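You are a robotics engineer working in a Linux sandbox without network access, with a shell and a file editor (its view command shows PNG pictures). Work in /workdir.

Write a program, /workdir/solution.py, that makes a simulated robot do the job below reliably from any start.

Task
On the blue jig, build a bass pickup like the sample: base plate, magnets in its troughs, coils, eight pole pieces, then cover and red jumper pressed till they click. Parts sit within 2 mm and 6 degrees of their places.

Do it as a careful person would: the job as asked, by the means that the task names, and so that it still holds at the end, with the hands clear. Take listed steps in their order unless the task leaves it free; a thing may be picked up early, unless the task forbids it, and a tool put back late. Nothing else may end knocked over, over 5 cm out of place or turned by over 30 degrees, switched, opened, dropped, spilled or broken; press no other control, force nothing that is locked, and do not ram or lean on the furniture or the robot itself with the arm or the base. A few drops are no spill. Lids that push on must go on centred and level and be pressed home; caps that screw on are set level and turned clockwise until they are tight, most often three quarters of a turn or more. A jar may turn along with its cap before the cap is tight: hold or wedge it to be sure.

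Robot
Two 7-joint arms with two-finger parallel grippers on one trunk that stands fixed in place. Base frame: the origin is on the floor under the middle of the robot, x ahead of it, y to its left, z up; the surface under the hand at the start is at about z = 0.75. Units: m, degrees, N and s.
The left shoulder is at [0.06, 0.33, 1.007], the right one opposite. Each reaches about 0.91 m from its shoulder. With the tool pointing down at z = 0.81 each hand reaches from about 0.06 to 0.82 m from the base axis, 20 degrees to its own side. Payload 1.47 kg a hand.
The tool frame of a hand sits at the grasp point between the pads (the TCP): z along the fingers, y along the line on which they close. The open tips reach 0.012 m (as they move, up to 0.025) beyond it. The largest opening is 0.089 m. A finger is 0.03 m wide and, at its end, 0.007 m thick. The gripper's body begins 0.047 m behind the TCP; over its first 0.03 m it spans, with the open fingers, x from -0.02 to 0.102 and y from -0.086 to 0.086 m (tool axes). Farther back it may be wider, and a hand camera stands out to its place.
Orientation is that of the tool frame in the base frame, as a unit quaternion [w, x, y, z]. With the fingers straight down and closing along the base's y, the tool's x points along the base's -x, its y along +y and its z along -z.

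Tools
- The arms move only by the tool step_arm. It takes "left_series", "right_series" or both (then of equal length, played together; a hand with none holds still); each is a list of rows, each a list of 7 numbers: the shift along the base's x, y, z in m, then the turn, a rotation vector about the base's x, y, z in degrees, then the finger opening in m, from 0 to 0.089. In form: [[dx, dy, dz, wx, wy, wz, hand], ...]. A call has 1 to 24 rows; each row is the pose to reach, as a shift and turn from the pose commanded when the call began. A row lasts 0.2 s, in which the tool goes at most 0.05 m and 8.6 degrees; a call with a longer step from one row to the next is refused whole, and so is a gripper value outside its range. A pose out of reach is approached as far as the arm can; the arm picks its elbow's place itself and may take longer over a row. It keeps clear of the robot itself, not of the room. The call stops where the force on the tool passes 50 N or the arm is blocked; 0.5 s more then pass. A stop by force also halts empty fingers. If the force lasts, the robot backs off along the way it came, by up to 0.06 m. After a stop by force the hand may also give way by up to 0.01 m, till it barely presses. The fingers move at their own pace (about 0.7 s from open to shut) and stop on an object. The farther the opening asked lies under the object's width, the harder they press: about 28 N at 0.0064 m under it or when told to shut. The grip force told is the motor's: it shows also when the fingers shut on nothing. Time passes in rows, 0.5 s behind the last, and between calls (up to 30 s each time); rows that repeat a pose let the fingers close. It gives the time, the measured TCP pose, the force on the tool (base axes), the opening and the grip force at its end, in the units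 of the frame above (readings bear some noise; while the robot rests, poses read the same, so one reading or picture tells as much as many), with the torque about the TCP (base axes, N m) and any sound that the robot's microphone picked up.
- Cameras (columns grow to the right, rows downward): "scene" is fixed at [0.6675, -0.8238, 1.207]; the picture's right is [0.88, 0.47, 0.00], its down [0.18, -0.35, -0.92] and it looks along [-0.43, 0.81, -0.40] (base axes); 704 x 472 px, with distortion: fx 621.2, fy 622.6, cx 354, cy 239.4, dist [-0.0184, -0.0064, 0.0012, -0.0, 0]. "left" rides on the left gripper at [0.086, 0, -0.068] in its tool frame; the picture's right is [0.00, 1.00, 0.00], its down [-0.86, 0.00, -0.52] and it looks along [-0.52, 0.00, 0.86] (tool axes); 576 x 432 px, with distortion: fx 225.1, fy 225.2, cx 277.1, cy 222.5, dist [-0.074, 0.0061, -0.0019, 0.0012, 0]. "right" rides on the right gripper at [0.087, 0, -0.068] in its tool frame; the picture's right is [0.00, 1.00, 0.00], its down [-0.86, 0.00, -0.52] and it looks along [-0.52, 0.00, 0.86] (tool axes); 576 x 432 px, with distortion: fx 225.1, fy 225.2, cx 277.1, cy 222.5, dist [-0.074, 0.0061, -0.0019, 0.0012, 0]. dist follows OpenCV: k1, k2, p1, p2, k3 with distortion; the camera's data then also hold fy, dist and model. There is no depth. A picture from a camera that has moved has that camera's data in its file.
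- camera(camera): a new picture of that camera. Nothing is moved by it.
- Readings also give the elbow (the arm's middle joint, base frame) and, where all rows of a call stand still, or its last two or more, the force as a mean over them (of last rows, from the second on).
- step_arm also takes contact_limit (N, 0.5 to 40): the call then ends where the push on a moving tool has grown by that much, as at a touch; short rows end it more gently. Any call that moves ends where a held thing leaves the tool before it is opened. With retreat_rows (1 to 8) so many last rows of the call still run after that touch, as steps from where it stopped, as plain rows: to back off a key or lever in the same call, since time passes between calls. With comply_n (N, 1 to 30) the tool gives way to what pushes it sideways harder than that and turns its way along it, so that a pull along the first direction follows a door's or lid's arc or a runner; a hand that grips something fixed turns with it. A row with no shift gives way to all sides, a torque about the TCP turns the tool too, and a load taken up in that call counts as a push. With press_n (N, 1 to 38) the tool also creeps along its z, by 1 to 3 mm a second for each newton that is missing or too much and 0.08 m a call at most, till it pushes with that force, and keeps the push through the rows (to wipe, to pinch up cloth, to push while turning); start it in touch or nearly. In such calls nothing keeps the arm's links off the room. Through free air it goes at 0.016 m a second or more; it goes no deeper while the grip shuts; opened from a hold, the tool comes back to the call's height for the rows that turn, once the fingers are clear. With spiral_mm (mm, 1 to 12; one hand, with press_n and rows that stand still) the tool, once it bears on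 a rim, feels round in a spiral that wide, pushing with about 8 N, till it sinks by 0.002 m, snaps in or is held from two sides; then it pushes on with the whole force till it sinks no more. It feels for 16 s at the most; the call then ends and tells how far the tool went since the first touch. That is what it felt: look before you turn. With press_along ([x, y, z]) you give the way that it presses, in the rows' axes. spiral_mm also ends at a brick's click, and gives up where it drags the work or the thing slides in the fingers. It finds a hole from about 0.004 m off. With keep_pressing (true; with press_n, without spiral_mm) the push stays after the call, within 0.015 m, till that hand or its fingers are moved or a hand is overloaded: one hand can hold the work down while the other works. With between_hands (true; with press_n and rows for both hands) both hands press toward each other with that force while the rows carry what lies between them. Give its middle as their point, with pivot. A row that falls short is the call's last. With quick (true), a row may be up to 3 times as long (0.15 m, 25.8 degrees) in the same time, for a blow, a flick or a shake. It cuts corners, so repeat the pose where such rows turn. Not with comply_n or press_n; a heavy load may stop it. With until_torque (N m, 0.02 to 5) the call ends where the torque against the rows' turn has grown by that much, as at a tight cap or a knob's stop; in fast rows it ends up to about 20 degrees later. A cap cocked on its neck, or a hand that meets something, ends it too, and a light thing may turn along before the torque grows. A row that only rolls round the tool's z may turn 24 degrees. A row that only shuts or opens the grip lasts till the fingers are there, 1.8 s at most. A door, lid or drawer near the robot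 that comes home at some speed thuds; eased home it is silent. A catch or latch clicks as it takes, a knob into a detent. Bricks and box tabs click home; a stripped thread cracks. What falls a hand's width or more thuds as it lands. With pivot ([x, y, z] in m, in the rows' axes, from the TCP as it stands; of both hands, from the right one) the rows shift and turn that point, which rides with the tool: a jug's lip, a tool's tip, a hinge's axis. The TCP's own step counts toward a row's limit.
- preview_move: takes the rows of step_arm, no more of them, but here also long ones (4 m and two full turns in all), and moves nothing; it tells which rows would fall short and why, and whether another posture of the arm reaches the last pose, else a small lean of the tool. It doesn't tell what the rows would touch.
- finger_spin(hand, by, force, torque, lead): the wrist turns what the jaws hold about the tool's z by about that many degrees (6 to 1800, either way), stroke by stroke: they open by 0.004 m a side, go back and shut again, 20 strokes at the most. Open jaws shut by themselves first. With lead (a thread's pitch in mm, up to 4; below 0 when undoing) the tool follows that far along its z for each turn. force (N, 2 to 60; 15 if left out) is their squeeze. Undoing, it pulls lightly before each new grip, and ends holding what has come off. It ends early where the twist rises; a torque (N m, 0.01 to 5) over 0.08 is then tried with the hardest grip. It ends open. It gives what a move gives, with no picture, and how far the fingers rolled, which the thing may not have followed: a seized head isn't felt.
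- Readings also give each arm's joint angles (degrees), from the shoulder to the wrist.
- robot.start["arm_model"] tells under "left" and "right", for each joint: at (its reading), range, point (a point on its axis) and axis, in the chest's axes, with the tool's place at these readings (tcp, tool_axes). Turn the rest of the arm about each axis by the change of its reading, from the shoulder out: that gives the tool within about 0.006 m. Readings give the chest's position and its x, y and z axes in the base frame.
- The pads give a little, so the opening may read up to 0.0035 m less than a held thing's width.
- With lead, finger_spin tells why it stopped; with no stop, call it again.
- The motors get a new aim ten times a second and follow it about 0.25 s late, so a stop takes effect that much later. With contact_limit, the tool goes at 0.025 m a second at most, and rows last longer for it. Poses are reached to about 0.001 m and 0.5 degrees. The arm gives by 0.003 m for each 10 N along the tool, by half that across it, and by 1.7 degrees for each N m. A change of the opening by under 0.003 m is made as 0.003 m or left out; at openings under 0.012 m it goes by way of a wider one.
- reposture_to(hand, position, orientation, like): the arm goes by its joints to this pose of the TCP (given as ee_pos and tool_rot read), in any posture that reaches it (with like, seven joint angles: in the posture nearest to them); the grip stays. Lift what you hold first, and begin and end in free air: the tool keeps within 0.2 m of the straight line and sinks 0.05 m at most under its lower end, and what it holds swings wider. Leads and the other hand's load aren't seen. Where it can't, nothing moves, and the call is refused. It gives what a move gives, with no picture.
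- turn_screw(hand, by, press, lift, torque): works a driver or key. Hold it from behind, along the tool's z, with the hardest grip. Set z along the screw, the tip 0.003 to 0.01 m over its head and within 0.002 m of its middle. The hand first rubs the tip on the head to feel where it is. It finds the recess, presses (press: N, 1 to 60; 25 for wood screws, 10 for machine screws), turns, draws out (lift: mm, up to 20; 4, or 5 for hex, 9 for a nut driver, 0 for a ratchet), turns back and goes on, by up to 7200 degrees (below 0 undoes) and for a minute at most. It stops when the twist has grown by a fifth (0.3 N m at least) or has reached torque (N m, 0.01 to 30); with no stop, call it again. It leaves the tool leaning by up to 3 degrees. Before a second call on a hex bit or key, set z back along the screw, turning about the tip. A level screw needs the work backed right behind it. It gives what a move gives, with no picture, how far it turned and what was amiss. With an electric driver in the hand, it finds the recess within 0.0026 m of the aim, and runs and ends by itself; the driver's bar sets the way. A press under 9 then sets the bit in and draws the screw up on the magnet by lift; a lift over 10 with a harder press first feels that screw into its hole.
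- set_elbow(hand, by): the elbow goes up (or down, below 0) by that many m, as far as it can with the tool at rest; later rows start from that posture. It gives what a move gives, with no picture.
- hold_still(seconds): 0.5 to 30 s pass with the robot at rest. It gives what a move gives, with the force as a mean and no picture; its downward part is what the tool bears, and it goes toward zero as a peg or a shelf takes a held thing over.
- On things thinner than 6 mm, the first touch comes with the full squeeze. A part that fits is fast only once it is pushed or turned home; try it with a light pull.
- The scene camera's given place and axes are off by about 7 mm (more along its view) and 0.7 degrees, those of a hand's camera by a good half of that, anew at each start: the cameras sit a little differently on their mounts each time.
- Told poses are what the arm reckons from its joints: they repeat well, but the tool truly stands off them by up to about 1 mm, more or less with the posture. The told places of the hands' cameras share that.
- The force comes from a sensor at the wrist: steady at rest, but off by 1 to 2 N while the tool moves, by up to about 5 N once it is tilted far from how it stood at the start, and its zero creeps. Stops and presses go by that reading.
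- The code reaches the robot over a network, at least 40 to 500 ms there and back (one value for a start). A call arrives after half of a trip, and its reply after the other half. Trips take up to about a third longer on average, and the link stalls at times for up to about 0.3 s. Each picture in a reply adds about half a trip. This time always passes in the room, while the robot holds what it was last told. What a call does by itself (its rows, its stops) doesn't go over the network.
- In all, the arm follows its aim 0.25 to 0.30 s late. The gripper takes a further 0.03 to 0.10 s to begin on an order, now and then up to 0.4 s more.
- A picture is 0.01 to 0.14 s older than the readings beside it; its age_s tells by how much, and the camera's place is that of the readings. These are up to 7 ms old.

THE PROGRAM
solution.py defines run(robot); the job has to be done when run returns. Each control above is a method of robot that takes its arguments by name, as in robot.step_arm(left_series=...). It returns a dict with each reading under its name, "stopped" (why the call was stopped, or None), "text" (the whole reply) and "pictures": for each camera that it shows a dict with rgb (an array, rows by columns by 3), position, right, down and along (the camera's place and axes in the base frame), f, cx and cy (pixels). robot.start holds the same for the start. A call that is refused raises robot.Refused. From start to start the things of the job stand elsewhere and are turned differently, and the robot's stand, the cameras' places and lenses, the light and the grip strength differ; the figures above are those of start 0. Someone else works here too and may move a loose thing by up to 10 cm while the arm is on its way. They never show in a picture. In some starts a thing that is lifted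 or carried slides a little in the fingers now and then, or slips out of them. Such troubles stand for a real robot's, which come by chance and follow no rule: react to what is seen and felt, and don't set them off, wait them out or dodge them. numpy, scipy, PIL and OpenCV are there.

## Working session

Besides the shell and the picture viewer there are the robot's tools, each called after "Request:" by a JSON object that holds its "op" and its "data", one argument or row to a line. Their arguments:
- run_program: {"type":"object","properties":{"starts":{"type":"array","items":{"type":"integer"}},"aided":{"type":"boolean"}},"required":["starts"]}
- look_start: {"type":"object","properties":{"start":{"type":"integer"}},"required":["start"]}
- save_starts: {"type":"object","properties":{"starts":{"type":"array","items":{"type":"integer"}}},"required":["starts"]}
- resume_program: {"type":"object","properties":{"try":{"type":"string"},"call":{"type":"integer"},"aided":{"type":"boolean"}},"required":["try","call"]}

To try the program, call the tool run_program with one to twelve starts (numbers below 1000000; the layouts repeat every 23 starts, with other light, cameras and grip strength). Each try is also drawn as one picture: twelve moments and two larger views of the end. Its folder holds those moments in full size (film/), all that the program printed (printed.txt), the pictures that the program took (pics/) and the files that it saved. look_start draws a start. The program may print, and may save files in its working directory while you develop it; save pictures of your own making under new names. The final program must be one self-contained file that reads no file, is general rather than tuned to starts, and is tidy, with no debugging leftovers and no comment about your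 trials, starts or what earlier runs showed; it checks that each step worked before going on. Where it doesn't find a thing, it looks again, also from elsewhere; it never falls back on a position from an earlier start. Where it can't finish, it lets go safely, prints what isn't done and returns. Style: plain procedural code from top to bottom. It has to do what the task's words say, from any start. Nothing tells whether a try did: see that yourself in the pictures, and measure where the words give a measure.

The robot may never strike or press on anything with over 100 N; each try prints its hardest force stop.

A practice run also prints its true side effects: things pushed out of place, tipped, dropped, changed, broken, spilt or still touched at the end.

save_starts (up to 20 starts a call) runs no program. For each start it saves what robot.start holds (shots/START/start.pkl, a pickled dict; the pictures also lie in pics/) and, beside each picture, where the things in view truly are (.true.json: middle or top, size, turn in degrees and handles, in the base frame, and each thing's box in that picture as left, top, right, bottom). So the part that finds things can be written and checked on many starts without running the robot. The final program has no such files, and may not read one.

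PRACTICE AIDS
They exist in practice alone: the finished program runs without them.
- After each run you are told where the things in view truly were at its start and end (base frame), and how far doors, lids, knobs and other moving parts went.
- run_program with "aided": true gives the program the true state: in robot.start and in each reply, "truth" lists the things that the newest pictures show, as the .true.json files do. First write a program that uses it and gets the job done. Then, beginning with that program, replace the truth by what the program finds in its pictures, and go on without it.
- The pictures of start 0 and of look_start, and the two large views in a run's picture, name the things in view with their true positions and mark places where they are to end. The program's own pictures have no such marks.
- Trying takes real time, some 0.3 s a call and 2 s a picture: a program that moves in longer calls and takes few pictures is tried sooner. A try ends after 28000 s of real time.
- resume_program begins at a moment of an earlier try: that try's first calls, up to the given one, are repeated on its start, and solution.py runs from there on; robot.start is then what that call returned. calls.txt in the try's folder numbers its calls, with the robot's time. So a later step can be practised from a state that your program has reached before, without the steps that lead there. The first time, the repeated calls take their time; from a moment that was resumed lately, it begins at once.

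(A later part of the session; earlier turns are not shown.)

```bash
cd /workdir && cat src/a_base.py src/b_cam.py
```

```text
"""Builds a bass pickup on the blue jig. Lengths are in metres, angles in degrees."""
import itertools
import math

import cv2
import numpy as np
from scipy.spatial.transform import Rotation

MM = 0.001
UP = np.array([0.0, 0.0, 1.0])
HANDS = ("left", "right")
TABLE = 0.75
OPEN = 0.089
NARROW = 0.0125
FREE_HEIGHT = TABLE + 0.056
LOAD_HEIGHT = TABLE + 0.045
FULL_STRETCH = 0.644
CAMERA_PLACE = np.array([0.086, 0.0, -0.068])
CAMERA_AXIS = np.array([-0.515, 0.0, 0.857])

state = {}


# ---------------------------------------------------------------- frames

def frame(x=0.0, y=0.0, z=0.0, yaw=0.0, pitch=0.0, roll=0.0):
    (cy, sy), (cp, sp), (cr, sr) = ((math.cos(angle), math.sin(angle)) for angle in map(math.radians, (yaw, pitch, roll)))
    return np.array([[cy * cp, cy * sp * sr - sy * cr, cy * sp * cr + sy * sr, x],
                     [sy * cp, sy * sp * sr + cy * cr, sy * sp * cr - cy * sr, y],
                     [-sp, cp * sr, cp * cr, z], [0, 0, 0, 1]])


def hand_frame(point, yaw, tilt=0.0):
    """Fingers down with the camera toward `yaw`; a positive tilt raises the camera's side."""
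    return frame(*point, yaw=yaw, pitch=-tilt, roll=180.0)


def nudge(step):
    """The small motion of a shift and a rotation vector in radians."""
    pose = np.eye(4)
    pose[:3, :3] = cv2.Rodrigues(np.array(step[3:6], float))[0]
    pose[:3, 3] = step[:3]
    return pose


def shifted(pose, shift):
    pose = pose.copy()
    pose[:3, 3] += shift
    return pose


def apply(pose, points):
    return np.asarray(points) @ pose[:3, :3].T + pose[:3, 3]


def inverse(pose):
    return np.linalg.inv(pose)


def norm(vectors):
    return np.linalg.norm(vectors, axis=-1)


def unit(vectors):
    return vectors / np.maximum(norm(vectors), 1e-9)[..., None]


def wrap(angle):
    return (angle + 180.0) % 360.0 - 180.0


def heading(vector):
    return float(np.degrees(np.arctan2(vector[1], vector[0])))


def turn_between(start, end):
    return Rotation.from_matrix(end[:3, :3] @ start[:3, :3].T).as_rotvec(degrees=True)


def apart(one, other):
    """The distance of two poses over the table."""
    return float(norm(one[:2, 3] - other[:2, 3]))


# ---------------------------------------------------------------- the arms

def tip_length(gap):
    """How far the fingertips stand beyond the TCP; they swing on 55 mm links."""
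    return float(np.sqrt(0.055 ** 2 - (gap / 2 - 0.0089) ** 2)) - 0.0294


def lowest(pose, gap):
    """The height of the fingertips' lowest corner."""
    corners = [[x, side * (gap / 2 + 0.007), tip_length(gap)] for x in (-0.015, 0.015) for side in (-1, 1)]
    return float(apply(pose, corners)[:, 2].min())


def raised(pose, height=FREE_HEIGHT):
    """The pose, lifted as far as it takes for the fingertips to pass over everything on the bench."""
    return shifted(pose, UP * max(height - lowest(pose, 0.02), 0))


def posture(hand, pose):
    """The distance from shoulder to wrist at a pose, and the degrees of roll that the last joint has left."""
    centre = (pose[:3, 3] - 0.247 * pose[:3, 2] - state["shoulder"][hand]) @ pose[:3, :3]
    span = math.hypot(math.hypot(centre[0], centre[1]) - 0.076, centre[2])
    return span, 162 - abs(math.degrees(math.atan2(centre[1], centre[0]))) - 36 * abs(pose[2, 0])


def reachable(hand, pose, spare=0.0):
    span, roll = posture(hand, pose)
    return 0.19 < span < FULL_STRETCH - spare and roll > 0


def bearing(hand, point):
    return heading(point[:2] - state["shoulder"][hand][:2])


def drawn_in(hand, pose):
    """The pose, moved toward the shoulder as far as the arm's length demands."""
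    for _ in range(3):
        excess = max(posture(hand, pose)[0] - FULL_STRETCH, 0.0)
        pose = shifted(pose, -excess * np.append(unit(pose[:2, 3] - state["shoulder"][hand][:2]), 0))
    return pose


def measured(hand):
    w, x, y, z = state["reading"][hand + "_tool_rot"]
    pose = frame(*state["reading"][hand + "_ee_pos"])
    pose[:3, :3] = Rotation.from_quat([x, y, z, w]).as_matrix()
    return pose


def finger_gap(hand):
    return state["reading"][hand + "_finger_gap"]


def play(hand, poses, **options):
    """Sends one row per pose. Returns why the arm stopped, or None."""
    for first in range(0, len(poses), 24):
        chunk, start = poses[first:first + 24], state["aim"][hand]
        rows = [[*(pose[:3, 3] - start[:3, 3]).tolist(), *turn_between(start, pose).tolist(),
                 float(state["gap"][hand])] for pose in chunk]
        reply = state["reading"] = state["robot"].step_arm(**{hand + "_series": rows}, **options)
        state["heard"] += " " + str(reply.get("heard", ""))
        here = measured(hand)
        shift, turn = norm(here[:3, 3] - chunk[-1][:3, 3]), norm(turn_between(here, chunk[-1]))
        state["aim"][hand] = here if reply["stopped"] or shift > 0.0018 or turn > 1.5 else chunk[-1]
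        if reply["stopped"] or ((shift > 0.008 or turn > 5) and "press_n" not in options):
            return reply["stopped"] or "fell short"
    return None


def rows_between(hand, start, end, step=0.04):
    """Poses on a straight line, turning the way round that the last joint allows."""
    yaws = [heading(pose[:3, 1]) + 90 for pose in (start, end)]
    bearings = [bearing(hand, pose[:3, 3]) for pose in (start, end)]
    spin = wrap(yaws[1] - bearings[1]) - wrap(yaws[0] - bearings[0]) + wrap(bearings[1] - bearings[0])
    leans = [frame(yaw=-yaw) @ pose for yaw, pose in zip(yaws, (start, end))]
    lean, shift = turn_between(*leans), end[:3, 3] - start[:3, 3]
    count = max(1, int(np.ceil(max(norm(shift) / step, np.hypot(spin, norm(lean)) / 7.2))))
    poses = []
    for part in np.arange(1, count + 1) / count:
        pose = frame(yaw=yaws[0] + spin * part) @ nudge([0, 0, 0, *np.radians(lean * part)]) @ leans[0]
        pose[:3, 3] = start[:3, 3] + shift * part
        poses.append(pose)
    return poses


def move(hand, end, step=0.04, rest=1, **options):
    return play(hand, rows_between(hand, state["aim"][hand], end, step) + [end] * rest, **options)


def rise(hand, by):
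    return move(hand, drawn_in(hand, shifted(state["aim"][hand], UP * by)), step=0.01 if by < 0.04 else 0.03)


def set_fingers(hand, gap):
    state["gap"][hand] = gap
    return play(hand, [state["aim"][hand]] * 3)


def cross(hand, end, gap=None, height=FREE_HEIGHT, step=0.036):
    """Up, across and down to a pose."""
    start = state["aim"][hand]
    over_start, over_end = (drawn_in(hand, raised(pose, height)) for pose in (start, end))
    ascent = rows_between(hand, start, over_start, 0.025) if over_start[2, 3] > start[2, 3] + MM else []
    across = [drawn_in(hand, raised(pose, height)) for pose in rows_between(hand, over_start, over_end, step)]
    descent = rows_between(hand, over_end, end, 0.025) if over_end[2, 3] > end[2, 3] + MM else []
    if gap is not None and abs(gap - state["gap"][hand]) > MM:
        if ascent:
            play(hand, ascent)
        ascent, state["gap"][hand] = [], gap
        across += [across[-1]] * max(0, 4 - len(across))
    return play(hand, ascent + across + descent + [(across + descent)[-1]] * 2)


def carry(hand, end, below):
    """Takes a load, which hangs `below` the fingertips, to a pose: slowly and no higher than need be."""
    return cross(hand, drawn_in(hand, end), height=LOAD_HEIGHT + below, step=0.012)


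def twisted(hand):
    """Whether the arm has drifted into a posture that leaves its joints little room."""
    angles = state["reading"][hand + "_joint angles"]
    return max(abs(angles[0] + bearing(hand, measured(hand)[:3, 3])), abs(angles[2])) > 75 or abs(angles[4]) > 95


def unfold(hand, pose):
    """Takes the arm by its joints to a pose, with the elbow up."""
    x, y, z, w = Rotation.from_matrix(pose[:3, :3]).as_quat()
    state["reading"] = state["robot"].reposture_to(
        hand=hand, position=pose[:3, 3].tolist(), orientation=[w, x, y, z], like=[0, -10, 0, 110, 0, 70, 0])
    state["aim"][hand] = measured(hand)


def untwist(hand):
    """Brings an empty hand high up before its shoulder and gives the arm its plain posture there."""
    ready = hand_frame(state["shoulder"][hand] + [0.45, 0, -0.02], 0)
    rise(hand, ready[2, 3] - state["aim"][hand][2, 3])
    cross(hand, ready)
    unfold(hand, ready)


def travel(hand, end, gap):
    """Takes an empty hand to a pose, with the other hand out of the way. Returns why the arm stopped, or None."""
    other = HANDS[hand == "left"]
    if state["busy"] == other:
        park(other)
    state["busy"] = hand
    if twisted(hand):
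        untwist(hand)
    stopped = cross(hand, end, gap)
    if stopped and twisted(hand):
        untwist(hand)
        stopped = cross(hand, end, gap)
    return stopped


def park(hand):
    state["busy"] = hand
    point = state["shoulder"][hand] + [0.27, 0.2 if hand == "left" else -0.2, -0.02]
    travel(hand, hand_frame(point, bearing(hand, point)), None)
    state["busy"] = None


def pointing_at(hand, point, distance, spare=0.01):
    """The most upright pose in reach whose fingers point at a spot from a distance."""
    for tilt in range(0, 56, 5):
        pose = hand_frame(point, bearing(hand, point), tilt) @ frame(z=-distance)
        if reachable(hand, pose, spare):
            return pose
    return drawn_in(hand, hand_frame(point, bearing(hand, point), 45) @ frame(z=-distance))


def nearer_hand(point):
    return min(HANDS, key=lambda hand: norm(point[:2] - state["shoulder"][hand][:2]))


# ---------------------------------------------------------------- pictures

def take_view(hand):
    picture = state["robot"].camera(camera=hand)["pictures"][hand]
    return make_view(hand, picture, measured(hand), finger_gap(hand))


def make_view(hand, picture, tool, gap):
    told = frame(*picture["position"])
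    told[:3, :3] = Rotation.from_matrix(np.array([picture[k] for k in ("right", "down", "along")]).T).as_matrix()
    return {"hand": hand, "rgb": picture["rgb"], "told": told, "tool": tool, "gap": gap,
            "focus": np.array([picture["f"], picture["fy"]]), "centre": np.array([picture["cx"], picture["cy"]]),
            "dist": picture["dist"], "blockers": hand_boxes(tool, gap)}


def camera_pose(view):
    return view["told"] @ state["mount"][view["hand"]]


def colours(view):
    return view["rgb"].astype(np.float32) * state["gain"][view["hand"]]


def share_of(view, *shades):
    """How well each pixel fits a shade: bounds on log red/green, log green/blue and brightness."""
    red, green, blue = cv2.split(cv2.log(colours(view) + 8))
    traits, best = (red - green, green - blue, (red + green + blue) / 3), 0
    for reddish, greenish, bright in shades:
        bounds = (reddish, greenish, np.log(np.add(bright, 8)).tolist())
        margins = [np.minimum(trait - low, high - trait) for trait, (low, high) in zip(traits, bounds)]
        best = np.maximum(best, np.clip(np.minimum.reduce(margins) / 0.08 + 0.5, 0, 1))
    return best


def project(view, points, camera=None):
    local = apply(inverse(camera_pose(view) if camera is None else camera), points)
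    depth = np.maximum(local[..., 2], MM)
    x, y = np.clip(local[..., 0] / depth, -3, 3), np.clip(local[..., 1] / depth, -3, 3)
    k1, k2, p1, p2 = view["dist"][:4]
    square = x * x + y * y
    radial = 1 + square * (k1 + k2 * square)
    bent = np.stack([x * radial + 2 * p1 * x * y + p2 * (square + 2 * x * x),
                     y * radial + 2 * p2 * x * y + p1 * (square + 2 * y * y)], -1)
    return bent * view["focus"] + view["centre"]


def sample(image, pixels):
    pixels = pixels.astype(np.float32)
    return cv2.remap(image, pixels[..., 0], pixels[..., 1], cv2.INTER_LINEAR, borderMode=cv2.BORDER_REPLICATE)


def hand_boxes(tool, gap):
    """Boxes (pose, half sizes) round the fingers and their links."""
    tip, boxes = tip_length(gap), []
    for side in (-1, 1):
        boxes.append((tool @ frame(0, side * (gap / 2 + 0.005), tip - 0.029), np.array([0.017, 0.006, 0.031])))
        boxes.append((tool @ frame(0, side * (gap / 2 + 0.01), tip - 0.046), np.array([0.02, 0.011, 0.026])))
        boxes.append((tool @ frame(0, side * (gap / 4 + 0.043), tip - 0.075), np.array([0.022, 0.043 - gap / 4, 0.027])))
    return boxes


def visible(view, points, blockers=()):
    """Which points lie in the picture with no box between them and the camera."""
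    pixels, eye = project(view, points), camera_pose(view)[:3, 3]
    seen = (pixels.min(-1) > 3) & (pixels[..., 0] < view["rgb"].shape[1] - 4) & (pixels[..., 1] < 395)
    for pose, half in [*view["blockers"], *blockers]:
        origin = apply(inverse(pose), eye)
        way = (points - eye) @ pose[:3, :3] + 1e-12
        one, other = (-half - origin) / way, (half - origin) / way
        enter, leave = np.minimum(one, other).max(-1), np.maximum(one, other).min(-1)
        seen &= ~((enter < leave) & (enter < 1) & (leave > 0))
    return seen


def silhouette(view, pose, half):
    """The mask of the pixels that a box covers."""
    corners = apply(pose, np.reshape(np.meshgrid(*np.outer(half, [-1, 1])), (3, -1)).T)
    mask = np.zeros(view["rgb"].shape[:2], np.uint8)
    return cv2.fillConvexPoly(mask, cv2.convexHull(project(view, corners).round().astype(np.int32)), 1) > 0


def plan_grid(centre, half_length, half_width, cell):
    """Points in the plane of a pose; columns run along its x, rows along its y."""
    x, y = np.meshgrid(*(np.arange(-round(half / cell), round(half / cell) + 1) * cell for half in (half_length, half_width)))
    return apply(centre, np.stack([x, y, 0 * x], -1))


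def from_above(view, image, grid):
    """An image's values on a grid of points, and how sharply the view shows each of them (0 if not at all)."""
    coarse, size = grid[::3, ::3], grid.shape[1::-1]
    rays = camera_pose(view)[:3, 3] - coarse
    sharpness = visible(view, coarse) * rays[..., 2] / norm(rays) ** 3
    sharpness = cv2.resize(cv2.erode(sharpness, np.ones((2, 2))), None, fx=3, fy=3, interpolation=cv2.INTER_NEAREST)
    return sample(image, project(view, grid)), sharpness[:size[1], :size[0]]


def mean_at(views, points, picture):
    """The mean of `picture(view)` at those of the points that the views show."""
    values = np.concatenate([sample(picture(view), project(view, points)[None])[0][visible(view, points)] for view in views])
    return float(values.mean()) if len(values) else 0.0


# ---------------------------------------------------------------- fitting a part's edges to pictures
# An outline has one row per edge point: its place, the edge's direction, the way out of the part, the normals of
# the two faces that meet there, and the mix of red, green, blue and colourfulness that falls on the way out.
# A point counts in a picture where just one of its two faces is turned to the camera.

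def edge(start, end, outward, one, other, mix):
    count = max(1, int(norm(end - start) / 2))
    points = start + (end - start) * ((np.arange(count) + 0.5) / count)[:, None]
    return np.hstack([points * MM, np.tile(np.r_[unit(end - start), outward, one, other, mix], (count, 1))])


def box(half_length, half_width):
    return np.array([[1, -1, 0], [1, 1, 0], [-1, 1, 0], [-1, -1, 0]]) * [half_length, half_width, 0]


def circle(radius, x=0.0, y=0.0):
    angles = np.arange(16) * np.pi / 8
    return np.stack([np.cos(angles), np.sin(angles), 0 * angles], -1) * radius * 1.02 + [x, y, 0]


def sides(corners):
    ends = np.roll(corners, -1, 0)
    normals = unit(np.cross(ends - corners, UP))
    return zip(corners, ends, normals, np.roll(normals, -1, 0))


def rim(corners, top, mix):
    """The edges of a top face; sizes in mm."""
    return np.vstack([edge(start + top * UP, end + top * UP, out, UP, 0 * UP, mix) for start, end, out, _ in sides(corners)])


def prism(corners, top, mix, steepest=0.0):
    """The edges of an upright body that can stand out against its background; sizes in mm.

    A foot edge is left out where its side is seen at a slope of less than `steepest`.
    """
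    rows = []
    for start, end, out, following in sides(corners):
        rows += [edge(start + top * UP, end + top * UP, out + UP, UP, out, mix),
                 edge(start, end, out - UP, -UP, out - steepest * UP, mix),
                 edge(end, end + top * UP, out + following, out, following, mix)]
    return np.vstack(rows)


def carried(pose, outline):
    """An outline as it lies in another frame."""
    directions = (outline[:, 3:15].reshape(-1, 3) @ pose[:3, :3].T).reshape(-1, 12)
    return np.hstack([apply(pose, outline[:, :3]), directions, outline[:, 15:]])


def find_edges(view, image, outline, pose, window, blockers):
    """For each visible outline point, the strongest fall of colour across it within `window` pixels."""
    placed = carried(pose, outline)
    one, other = (np.sum(placed[:, k:k + 3] * (camera_pose(view)[:3, 3] - placed[:, :3]), -1) > 0 for k in (9, 12))
    keep = (one != other) & visible(view, placed[:, :3], blockers)
    if not keep.any():
        return None
    placed = placed[keep]
    pixels = project(view, placed[:, :3])
    along, out = (project(view, placed[:, :3] + 1e-4 * placed[:, k:k + 3]) - pixels for k in (3, 6))
    along = unit(along)
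    across = along[:, ::-1] * [1, -1]
    across *= np.sign(np.sum(across * out, -1) + 1e-12)[:, None]
    offsets = np.arange(-window - 1.5, window + 1.6, 0.5)
    lines = pixels[:, None] + offsets[None, :, None] * across[:, None]
    profile = sum(sample(image, lines + k * along[:, None]) for k in (-1, 0, 1)) / 3
    profile = np.einsum("nkc,nc->nk", profile, placed[:, 15:])
    fall = profile[:, :-4] - profile[:, 4:]
    offsets = offsets[2:-2]
    best = 1 + np.argmax((fall * (1 - 0.4 * (offsets / (window + 0.5)) ** 2))[:, 1:-1], 1)
    before, peak, after = (fall[np.arange(len(best)), best + k] for k in (-1, 0, 1))
    shift = offsets[best] + np.clip(0.25 * (after - before) / np.maximum(2 * peak - before - after, 1e-3), -0.5, 0.5)
    return outline[keep, :3], pixels + shift[:, None] * across, across, np.clip((peak - 5) / 15, 0, 1)


def fit(outline, views, pose, leeway, windows=(6, 3, 2, 2), blockers=(), mount=False):
    """Moves a pose, and with `mount` the camera on its hand too, until the outline lies on the edges.

    `leeway` is the expected error of the six freedoms (mm and degrees, in the part's axes).
    Returns the pose and the share of the visible points that lie on an edge.
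    """
    hand = views[0]["hand"]
    images = [np.dstack([rgb, np.abs(rgb[..., 0] - rgb[..., 2])]) for rgb in map(colours, views)]
    leeway = np.r_[leeway, [4, 4, 4, 0.6, 0.6, 0.6] if mount else []]
    spread = leeway * np.resize(np.repeat([MM, np.pi / 180], 3), len(leeway))
    start, start_mount, step = pose, state["mount"][hand], np.zeros(len(spread))

    def misses(step, edges):
        offset = start_mount @ nudge(step[6:] * spread[6:]) if mount else None
        return np.concatenate([
            np.sum((project(view, apply(start @ nudge(step * spread), points),
                            view["told"] @ offset if mount else None) - found) * across, -1)
            for view, points, found, across, _ in edges])

    for window in windows:
        edges = [(view, *found) for view, image in zip(views, images)
                 if (found := find_edges(view, image, outline, pose, window, blockers))]
        if not edges:
            return start, 0.0
        strength = np.concatenate([found[4] for found in edges])
        miss = misses(step, edges)
        slopes = np.stack([(misses(step + 0.01 * axis, edges) - miss) / 0.01 for axis in np.eye(len(step))], -1)
        change = np.zeros(len(step))
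        for scale in (window, window / 2, window / 4, window / 4):
            weight = strength / (1 + ((miss + slopes @ change) / scale) ** 2) ** 2
            normal = slopes.T * weight @ slopes + np.eye(len(step))
            change = -np.linalg.solve(normal, slopes.T * weight @ miss + step)
        step, miss = step + change, miss + slopes @ change
        pose = start @ nudge(step * spread)
        if mount:
            state["mount"][hand] = start_mount @ nudge(step[6:] * spread[6:])
    return pose, float(np.mean((np.abs(miss) < 1.0) & (strength > 0.4)))
```

```bash
cd /workdir && cat src/c_parts.py src/d_bench.py
```

```text
# ---------------------------------------------------------------- the parts
# A part's frame sits in the middle of its underside, with x along its length. Sizes here are in mm.

ANY = (-9, 9)
WOOD = (0.3, 0.66), (0.06, 0.42), (15, 150)
TAN = (0.1, 0.3), (0.16, 0.45), (70, 220)
BLUE = (-9, -0.12), (-9, -0.15), (25, 250)
BRASS = (-0.1, 0.4), (0.42, 1.2), (45, 400)
COPPER = (0.5, 1.0), (0.55, 1.2), (48, 220)
SHINY_COPPER = (0.2, 0.6), (0.26, 0.7), (150, 290)
GLARE = (-0.2, 0.25), (-0.2, 0.8), (235, 900)
STEEL = (-0.1, 0.13), (-0.2, 0.04), (68, 160)
CREAM = (-0.08, 0.17), (-0.05, 0.19), (135, 900)
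SILVER = (-0.2, 0.17), (-0.22, 0.11), (118, 900)
BLACK = (-0.2, 0.17), (-0.25, 0.07), (-4, 125)
RED = (0.7, 9), (-0.3, 0.3), (45, 220)
PINK = (0.52, 9), (-0.15, 0.15), (112, 260)

BLUER = np.array([-0.7, 0.0, 0.7, 0.0])
YELLOWER = np.array([-0.35, 1.0, -0.55, 0.0])
GREYER = np.array([0.0, 0.0, 0.0, -1.0])
BLACKER = np.array([-0.1, -0.1, -0.1, -0.9])
WHITER = np.array([0.0, 0.2, 0.4, 0.0])
REDDER = np.array([0.5, -0.85, 0.0, 0.0])

BORES = [(x, 0) for x in (-28.5, -9.5, 9.5, 28.5)]
POLE_PLACES = [(x, y) for y in (11.5, -11.5) for x, _ in BORES]
COIL_PINS = [(x * MM, y * MM) for x in (-41.5, 41.5) for y in (-11.5, 11.5)]
TERMINAL = np.array([57.0, 13.0, 3.0]) * MM


def define(name, size, shades, outline, **more):
    """A kind of part. One with a wrong side down has a `righting`: the grip that takes it (tilt, floor, inset; see
    `grip_on`), and the tilt and roll of the hand that lets it go, so that it tips onto the next side."""
    return {"name": name, "size": np.array(size) * MM, "shades": shades, "outline": outline,
            "holes": [], "round": False, "righting": None, "bases": (0,), "ground": [WOOD, TAN, BLUE, BRASS], **more}


def lying(part, outline, **more):
    """A round part on its side, its top toward +x; `upright` is its standing frame as seen from the lying one."""
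    width, _, height = part["size"]
    upright = frame(-height / 2, 0, width / 2, pitch=90)
    outline = carried(upright, part["outline"]) if outline is None else outline
    return define(part["name"], np.array([height, width, width]) / MM, part["shades"], outline,
                  upright=upright, ground=part["ground"] + [BLACK], **more)


def coil_outline(bores):
    return np.vstack([rim(box(45, 10.5), 13, WHITER), *(rim(circle(5.1, *bore), 13, -WHITER) for bore in bores)])


FLANGE, FRAME = rim(box(65.2, 25.2), 2.6, YELLOWER), rim(box(48.5, 25.2), 4.6, YELLOWER)
JIG = define("jig", (160, 80, 16), [BLUE], carried(frame(z=4 * MM), prism(box(80, 40), 12, BLUER, 0.42)), ground=[WOOD, TAN])
SAMPLE = define("sample", (96, 48, 31), [BLACK], None, holes=POLE_PLACES, ground=[WOOD, TAN, BRASS, CREAM])
STAND = define("sample's stand", (140, 94, 34), [], None)
PLATE = define("base plate", (130, 50, 4.6), [BRASS, GLARE], bases=(4,), ground=[WOOD, TAN, BLUE],
               outline=np.vstack([FLANGE[abs(FLANGE[:, 0]) > 0.051], FRAME[abs(FRAME[:, 1]) > 0.025]]))
MAGNET = define("magnet", (76, 10, 5), [STEEL], prism(box(38, 5), 5, GREYER), bases=(12, 0))
COIL = define("coil", (90, 21, 13), [CREAM], coil_outline(BORES), holes=BORES)
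POLE = define("pole piece", (9.5, 9.5, 18), [SILVER], rim(circle(4.3), 17.7, WHITER), round=True)
COVER = define("cover", (96, 48, 18), [BLACK], prism(box(48, 24), 18, BLACKER))
EMPTY_COVER = {**COVER, "outline": np.vstack([COVER["outline"], *(rim(circle(5.1, *place), 18, -WHITER) for place in POLE_PLACES)])}
JUMPER = define("red jumper", (12, 12, 15), [RED, PINK], prism(circle(6), 15, REDDER), round=True)
PIN = define("pin", (6, 6, 12), [], None, round=True)
LYING_POLE = lying(POLE, rim(box(8.5, 3), 8, WHITER), righting=((55, MM, 4.5 * MM), -26, 0))
LYING_JUMPER = lying(JUMPER, None, righting=((55, MM, 3 * MM), -20, 0))
UPTURNED_JUMPER = {**JUMPER, "righting": ((-10, 3 * MM, 6 * MM), 50, 0)}
SIDE_MAGNET = define("magnet", (76, 5, 10), [STEEL], prism(box(38, 2.5), 10, GREYER), bases=(12, 0), righting=((0, 3.5 * MM), 0, 40))
SHADED_MAGNET = {**SIDE_MAGNET, "shades": [STEEL, BLACK], "ground": [BRASS, GLARE]}
WINDING = rim(box(44, 5), 20.5, -WHITER)
SIDE_COIL = define("coil", (90, 13, 21), [COPPER, SHINY_COPPER, GLARE], ground=[WOOD, TAN, BLUE, BRASS, CREAM],
                   outline=np.vstack([rim(box(45, 6.5), 21, WHITER), WINDING[abs(WINDING[:, 0]) < 0.043]]),
                   righting=((0, 10 * MM), 0, 40))
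LEANING_COIL = define("coil", (90, 21, 16), [CREAM, COPPER, SHINY_COPPER], None, ground=[WOOD, TAN, BLUE, BRASS, BLACK, STEEL])


# ---------------------------------------------------------------- finding parts

def is_small(part):
    return bool(part["size"][0] < 0.05)


def beyond(part, points):
    """How far points, given in a part's frame, lie outside its footprint (below 0 inside)."""
    if part["round"]:
        return norm(points[..., :2]) - part["size"][0] / 2
    return (np.abs(points[..., :2]) - part["size"][:2] / 2).max(-1)


def body(part, pose, margin=0.0):
    """The box (pose, half sizes) that a part fills."""
    return pose @ frame(z=part["size"][2] / 2), part["size"] / 2 + margin


def level(pose, height=TABLE):
    return frame(*pose[:2, 3], height, heading(pose[:3, 0]))


def slant(pose):
    return float(np.degrees(np.arccos(np.clip(pose[2, 2], -1, 1))))


def covered_by(part, view, depth):
    """The mask of the pixels that the fitted parts of a kind cover, down to a depth under their tops."""
    half = np.append(part["size"][:2] / 2 + 0.0015, depth / 2)
    masks = [silhouette(view, place @ frame(z=part["size"][2] - depth / 2), half) for fitted, place, _ in state["fixtures"] if fitted is part]
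    return np.any(masks + [np.zeros(view["rgb"].shape[:2], bool)], 0)


def set_off(part, view):
    """A view to find a part in. Pole pieces differ from the coils only by a bluer tint, so for them the coils are painted over."""
    mask = covered_by(COIL, view, 0.014)
    if part["name"] != POLE["name"] or mask.sum() < 100:
        return view
    rgb = colours(view)
    red, _, blue = cv2.split(cv2.log(cv2.GaussianBlur(rgb, (0, 0), 0.6) + 8))
    bright = mask & (blue > np.quantile(blue[mask], 0.7) - 0.6) & (cv2.dilate(blue - red, np.ones((7, 7))) < 0.15)
    tint = np.where(bright, blue - red - np.median((blue - red)[bright]), 0)
    tint -= (cv2.medianBlur(np.clip(128.5 + 500 * tint, 0, 255).astype(np.uint8), 35) - 128.0) / 500
    steel = cv2.dilate(np.clip(tint * bright / 0.02 - 0.8, 0, 1), np.ones((2, 2))) * ~covered_by(POLE, view, 0.002)
    rgb[mask] = WOOD_COLOUR + np.outer(steel[mask], 220 - WOOD_COLOUR)
    return {**view, "rgb": rgb / state["gain"][view["hand"]]}


def stencils(part, yaw, cell):
    """Weights that average over a part's top face, less its holes, and over a band around it."""
    reach = norm(part["size"][:2]) / 2 + 0.007
    points = plan_grid(frame(yaw=-yaw), reach, reach, cell)
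    outside = beyond(part, points)
    hole = np.min([norm(points[..., :2] - np.multiply(place, MM)) for place in part["holes"]] + [outside + 1], 0)
    face, band = (outside < -0.0012) & (hole > 0.0062), (outside > 0.001) & (outside < 0.006)
    return ((face / face.sum() - 0.8 * (hole < 0.004) / max((hole < 0.004).sum(), 1)).astype(np.float32),
            (band / band.sum()).astype(np.float32))


def search(part, views, centre, half_length, half_width, bases=None, least=0.4):
    """Places in an area where the views show a part's shade and shape on bare ground, as (score, pose), best first."""
    cell, found = max(0.001, min(0.003, part["size"][0] / 40)), []
    images = [cv2.merge([share_of(view, *part["shades"]), share_of(view, *part["ground"])]) for view in views]
    for view, image in zip(views, images) if part is LEANING_COIL else ():
        image[covered_by(COIL, view, 0.014)] = 0, 1
    yaws = [0] if part["round"] else np.arange(0, 180, 15 if is_small(part) else 6)
    for base in np.multiply(bases or part["bases"], MM):
        top = TABLE + base + part["size"][2] * (0.75 if "upright" in part else 1)
        grid, total, weight = plan_grid(level(centre, top), half_length, half_width, cell), 0, 1e-9
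        for view, image in zip(views, images):
            values, sharpness = from_above(view, image, grid)
            total, weight = total + values * sharpness[..., None] ** 2, weight + sharpness[..., None] ** 2
        shade, ground = cv2.split((total / weight).astype(np.float32))
        clutter = (shade + (1 - ground) * (weight[..., 0] > 1e-6)).astype(np.float32) / 2
        scores = np.array([cv2.filter2D(shade, -1, face, borderType=cv2.BORDER_CONSTANT) - cv2.filter2D(clutter, -1, band)
                           for face, band in (stencils(part, yaw, cell) for yaw in yaws)])
        best = scores.max(0)
        for row, column in np.argwhere((best > least) & (best == cv2.dilate(best, np.ones((7, 7))))):
            yaw = heading(centre[:3, 0]) + yaws[scores[:, row, column].argmax()]
            found.append((float(best[row, column]), frame(*grid[row, column, :2], TABLE + base, yaw)))
    kept = []
    for score, pose in sorted(found, key=lambda entry: -entry[0]):
        if all(beyond(part, apply(inverse(other), pose[:3, 3])) > 0.4 * part["size"][1] for _, other in kept):
            kept.append((score, pose))
    return kept


# ---------------------------------------------------------------- the jig and the bench around it

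JIG_TOP = 16 * MM
WOOD_COLOUR = np.array([130.0, 80.0, 62.0])
BENCH = (0.62, 0.32)
WORK_AREA = (0.49, 0.205)
CELL = 0.002
CLUTTER = 0.02


def find_jig():
    """Looks down from high up. The jig's x axis is made to point to the robot's right."""
    for forward, outward in ((0.42, -0.06), (0.62, -0.06), (0.42, 0.2), (0.3, -0.06)):
        found = []
        for hand in HANDS:
            point = state["shoulder"][hand] + [forward, outward if hand == "left" else -outward, 0.04]
            unfold(hand, hand_frame(point, 0, 28))
            view = take_view(hand)
            for score, pose in search(JIG, [view], frame(*camera_pose(view)[:3, 3]), 0.55, 0.55, least=0.3)[:2]:
                pose, share = fit(JIG["outline"], [view], pose, (8, 8, 2, 0.3, 0.3, 5))
                found += [(share * score / norm(pose[:3, 3] - point), pose)] * (share > 0.5)
        if found:
            jig = level(max(found, key=lambda entry: entry[0])[1])
            return jig if jig[1, 0] < 0 else jig @ frame(yaw=180)
    return None


def calibrate(hand, jig):
    """Finds how the camera sits on its hand, from a touch of the jig and views all round it. Returns whether they agree."""
    state["mount"][hand] = np.eye(4)
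    top = apply(jig, [0, 0, JIG_TOP])
    over = pointing_at(hand, top, 0.07, spare=0.02)
    views = []
    for roll, along in ((-135, 0), (-45, 0), (-45, 0.06), (45, -0.06), (45, 0), (135, 0)):
        travel(hand, drawn_in(hand, shifted(over @ frame(yaw=roll), jig[:3, 0] * along)), OPEN)
        views.append(take_view(hand))
    around = apply(jig, [[[x, y, 0] for x in np.linspace(-0.16, 0.16, 40)] for y in (-0.09, -0.06, 0.06, 0.09)])
    wood = np.vstack([sample(view["rgb"], project(view, around))[visible(view, around)] for view in views]).astype(float)
    state["gain"][hand] = (WOOD_COLOUR / np.median(wood[wood[:, 0] > 1.25 * wood[:, 1]], 0)).astype(np.float32)
    height = TABLE
    touch = pointing_at(hand, top, 0.02, spare=0.015)
    if reachable(hand, touch):
        drop = touch[2, 3] - lowest(touch, 0.02)
        touch[2, 3] = top[2] + drop
        travel(hand, shifted(touch, UP * 0.006), 0.02)
        if move(hand, shifted(touch, -UP * 0.006), step=0.001, rest=0, contact_limit=3):
            height = measured(hand)[2, 3] - drop - JIG_TOP
    state["jig"][hand], share = fit(JIG["outline"], views, level(jig, height), (8, 8, 0.02, 0.01, 0.01, 3), (16, 10, 6, 3, 2, 2), mount=True)
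    return share > 0.7


def cells(points):
    """Rows and columns of points in the map of heights."""
    local = apply(inverse(state["bench"]), points)[..., :2]
    index = np.round((np.clip(local, np.negative(BENCH), BENCH) + BENCH) / CELL).astype(int)
    return index[..., 1], index[..., 0]


def carve(views, centre, half, without=None):
    """Renews the map of heights round a spot: space is empty where a view looks through it at something lower."""
    spot = np.round(apply(inverse(state["bench"]), centre)[:2] / CELL) * CELL
    grid = plan_grid(state["bench"] @ frame(*spot), half, half, CELL)
    ceilings = []
    for view in views:
        ceiling = np.full(view["rgb"].shape[:2], CLUTTER, np.float32)
        for shade, height in ((BLUE, JIG_TOP), (TAN, 0.012), (WOOD, 0.0)):
            ceiling[share_of(view, shade) > 0.3] = height
        if without is not None:
            ceiling[silhouette(view, *without)] = 0.0
        ceilings.append(ceiling)
    heights, known = np.zeros(grid.shape[:2]), np.ones(grid.shape[:2], bool)
    for height in np.arange(0.002, CLUTTER, 0.0025):
        looks = [from_above(view, ceiling, grid + UP * height) for view, ceiling in zip(views, ceilings)]
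        heights[np.all([(ceiling > height) | (sharpness == 0) for ceiling, sharpness in looks], 0)] = height + 0.001
        known &= np.max([sharpness for _, sharpness in looks], 0) > 8
    for _, pole in search(POLE, views, state["bench"] @ frame(*spot), half + 0.01, half + 0.01, least=0.55):
        if without is None or np.any(np.abs(apply(inverse(without[0]), pole[:3, 3]))[:2] > without[1][:2]):
            heights[norm(grid[..., :2] - pole[:2, 3]) < 0.006] = CLUTTER
    state["heights"][cells(grid[known])] = heights[known]


def heights_at(points):
    """How high things stand on the table under some points."""
    heights = state["heights"][cells(points)]
    for part, pose, height in state["fixtures"]:
        heights = np.where(beyond(part, apply(inverse(pose), points)) < 0.002, np.maximum(heights, height), heights)
    return heights


def look_down_at(spots, distance):
    """One view of each spot, by the nearer hand."""
    views = []
    for hand in sorted(HANDS, key=lambda hand: hand != state["busy"]):
        for spot in spots:
            if nearer_hand(spot) == hand:
                travel(hand, pointing_at(hand, spot, distance), OPEN)
                views.append(take_view(hand))
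    return views


def survey(wide=False):
    """Looks over the bench, for leads on the parts and for the map of heights."""
    alongs, acrosses = (np.arange(0.42, -0.6, -0.14), (-0.13, 0.02, 0.17)) if wide else (np.arange(0.35, -0.5, -0.14), (-0.08, 0.1))
    spots = [apply(state["bench"], [along, across, 0]) for k, along in enumerate(alongs) for across in acrosses[::1 - 2 * (k % 2)]]
    state["survey"], state["tried"] = look_down_at(spots, 0.14), []
    map_bench(spots)


def map_bench(spots):
    for spot in spots:
        near = sorted(state["survey"], key=lambda view: norm(camera_pose(view)[:3, 3] - spot))
        carve(near[:5], spot, 0.11)
```

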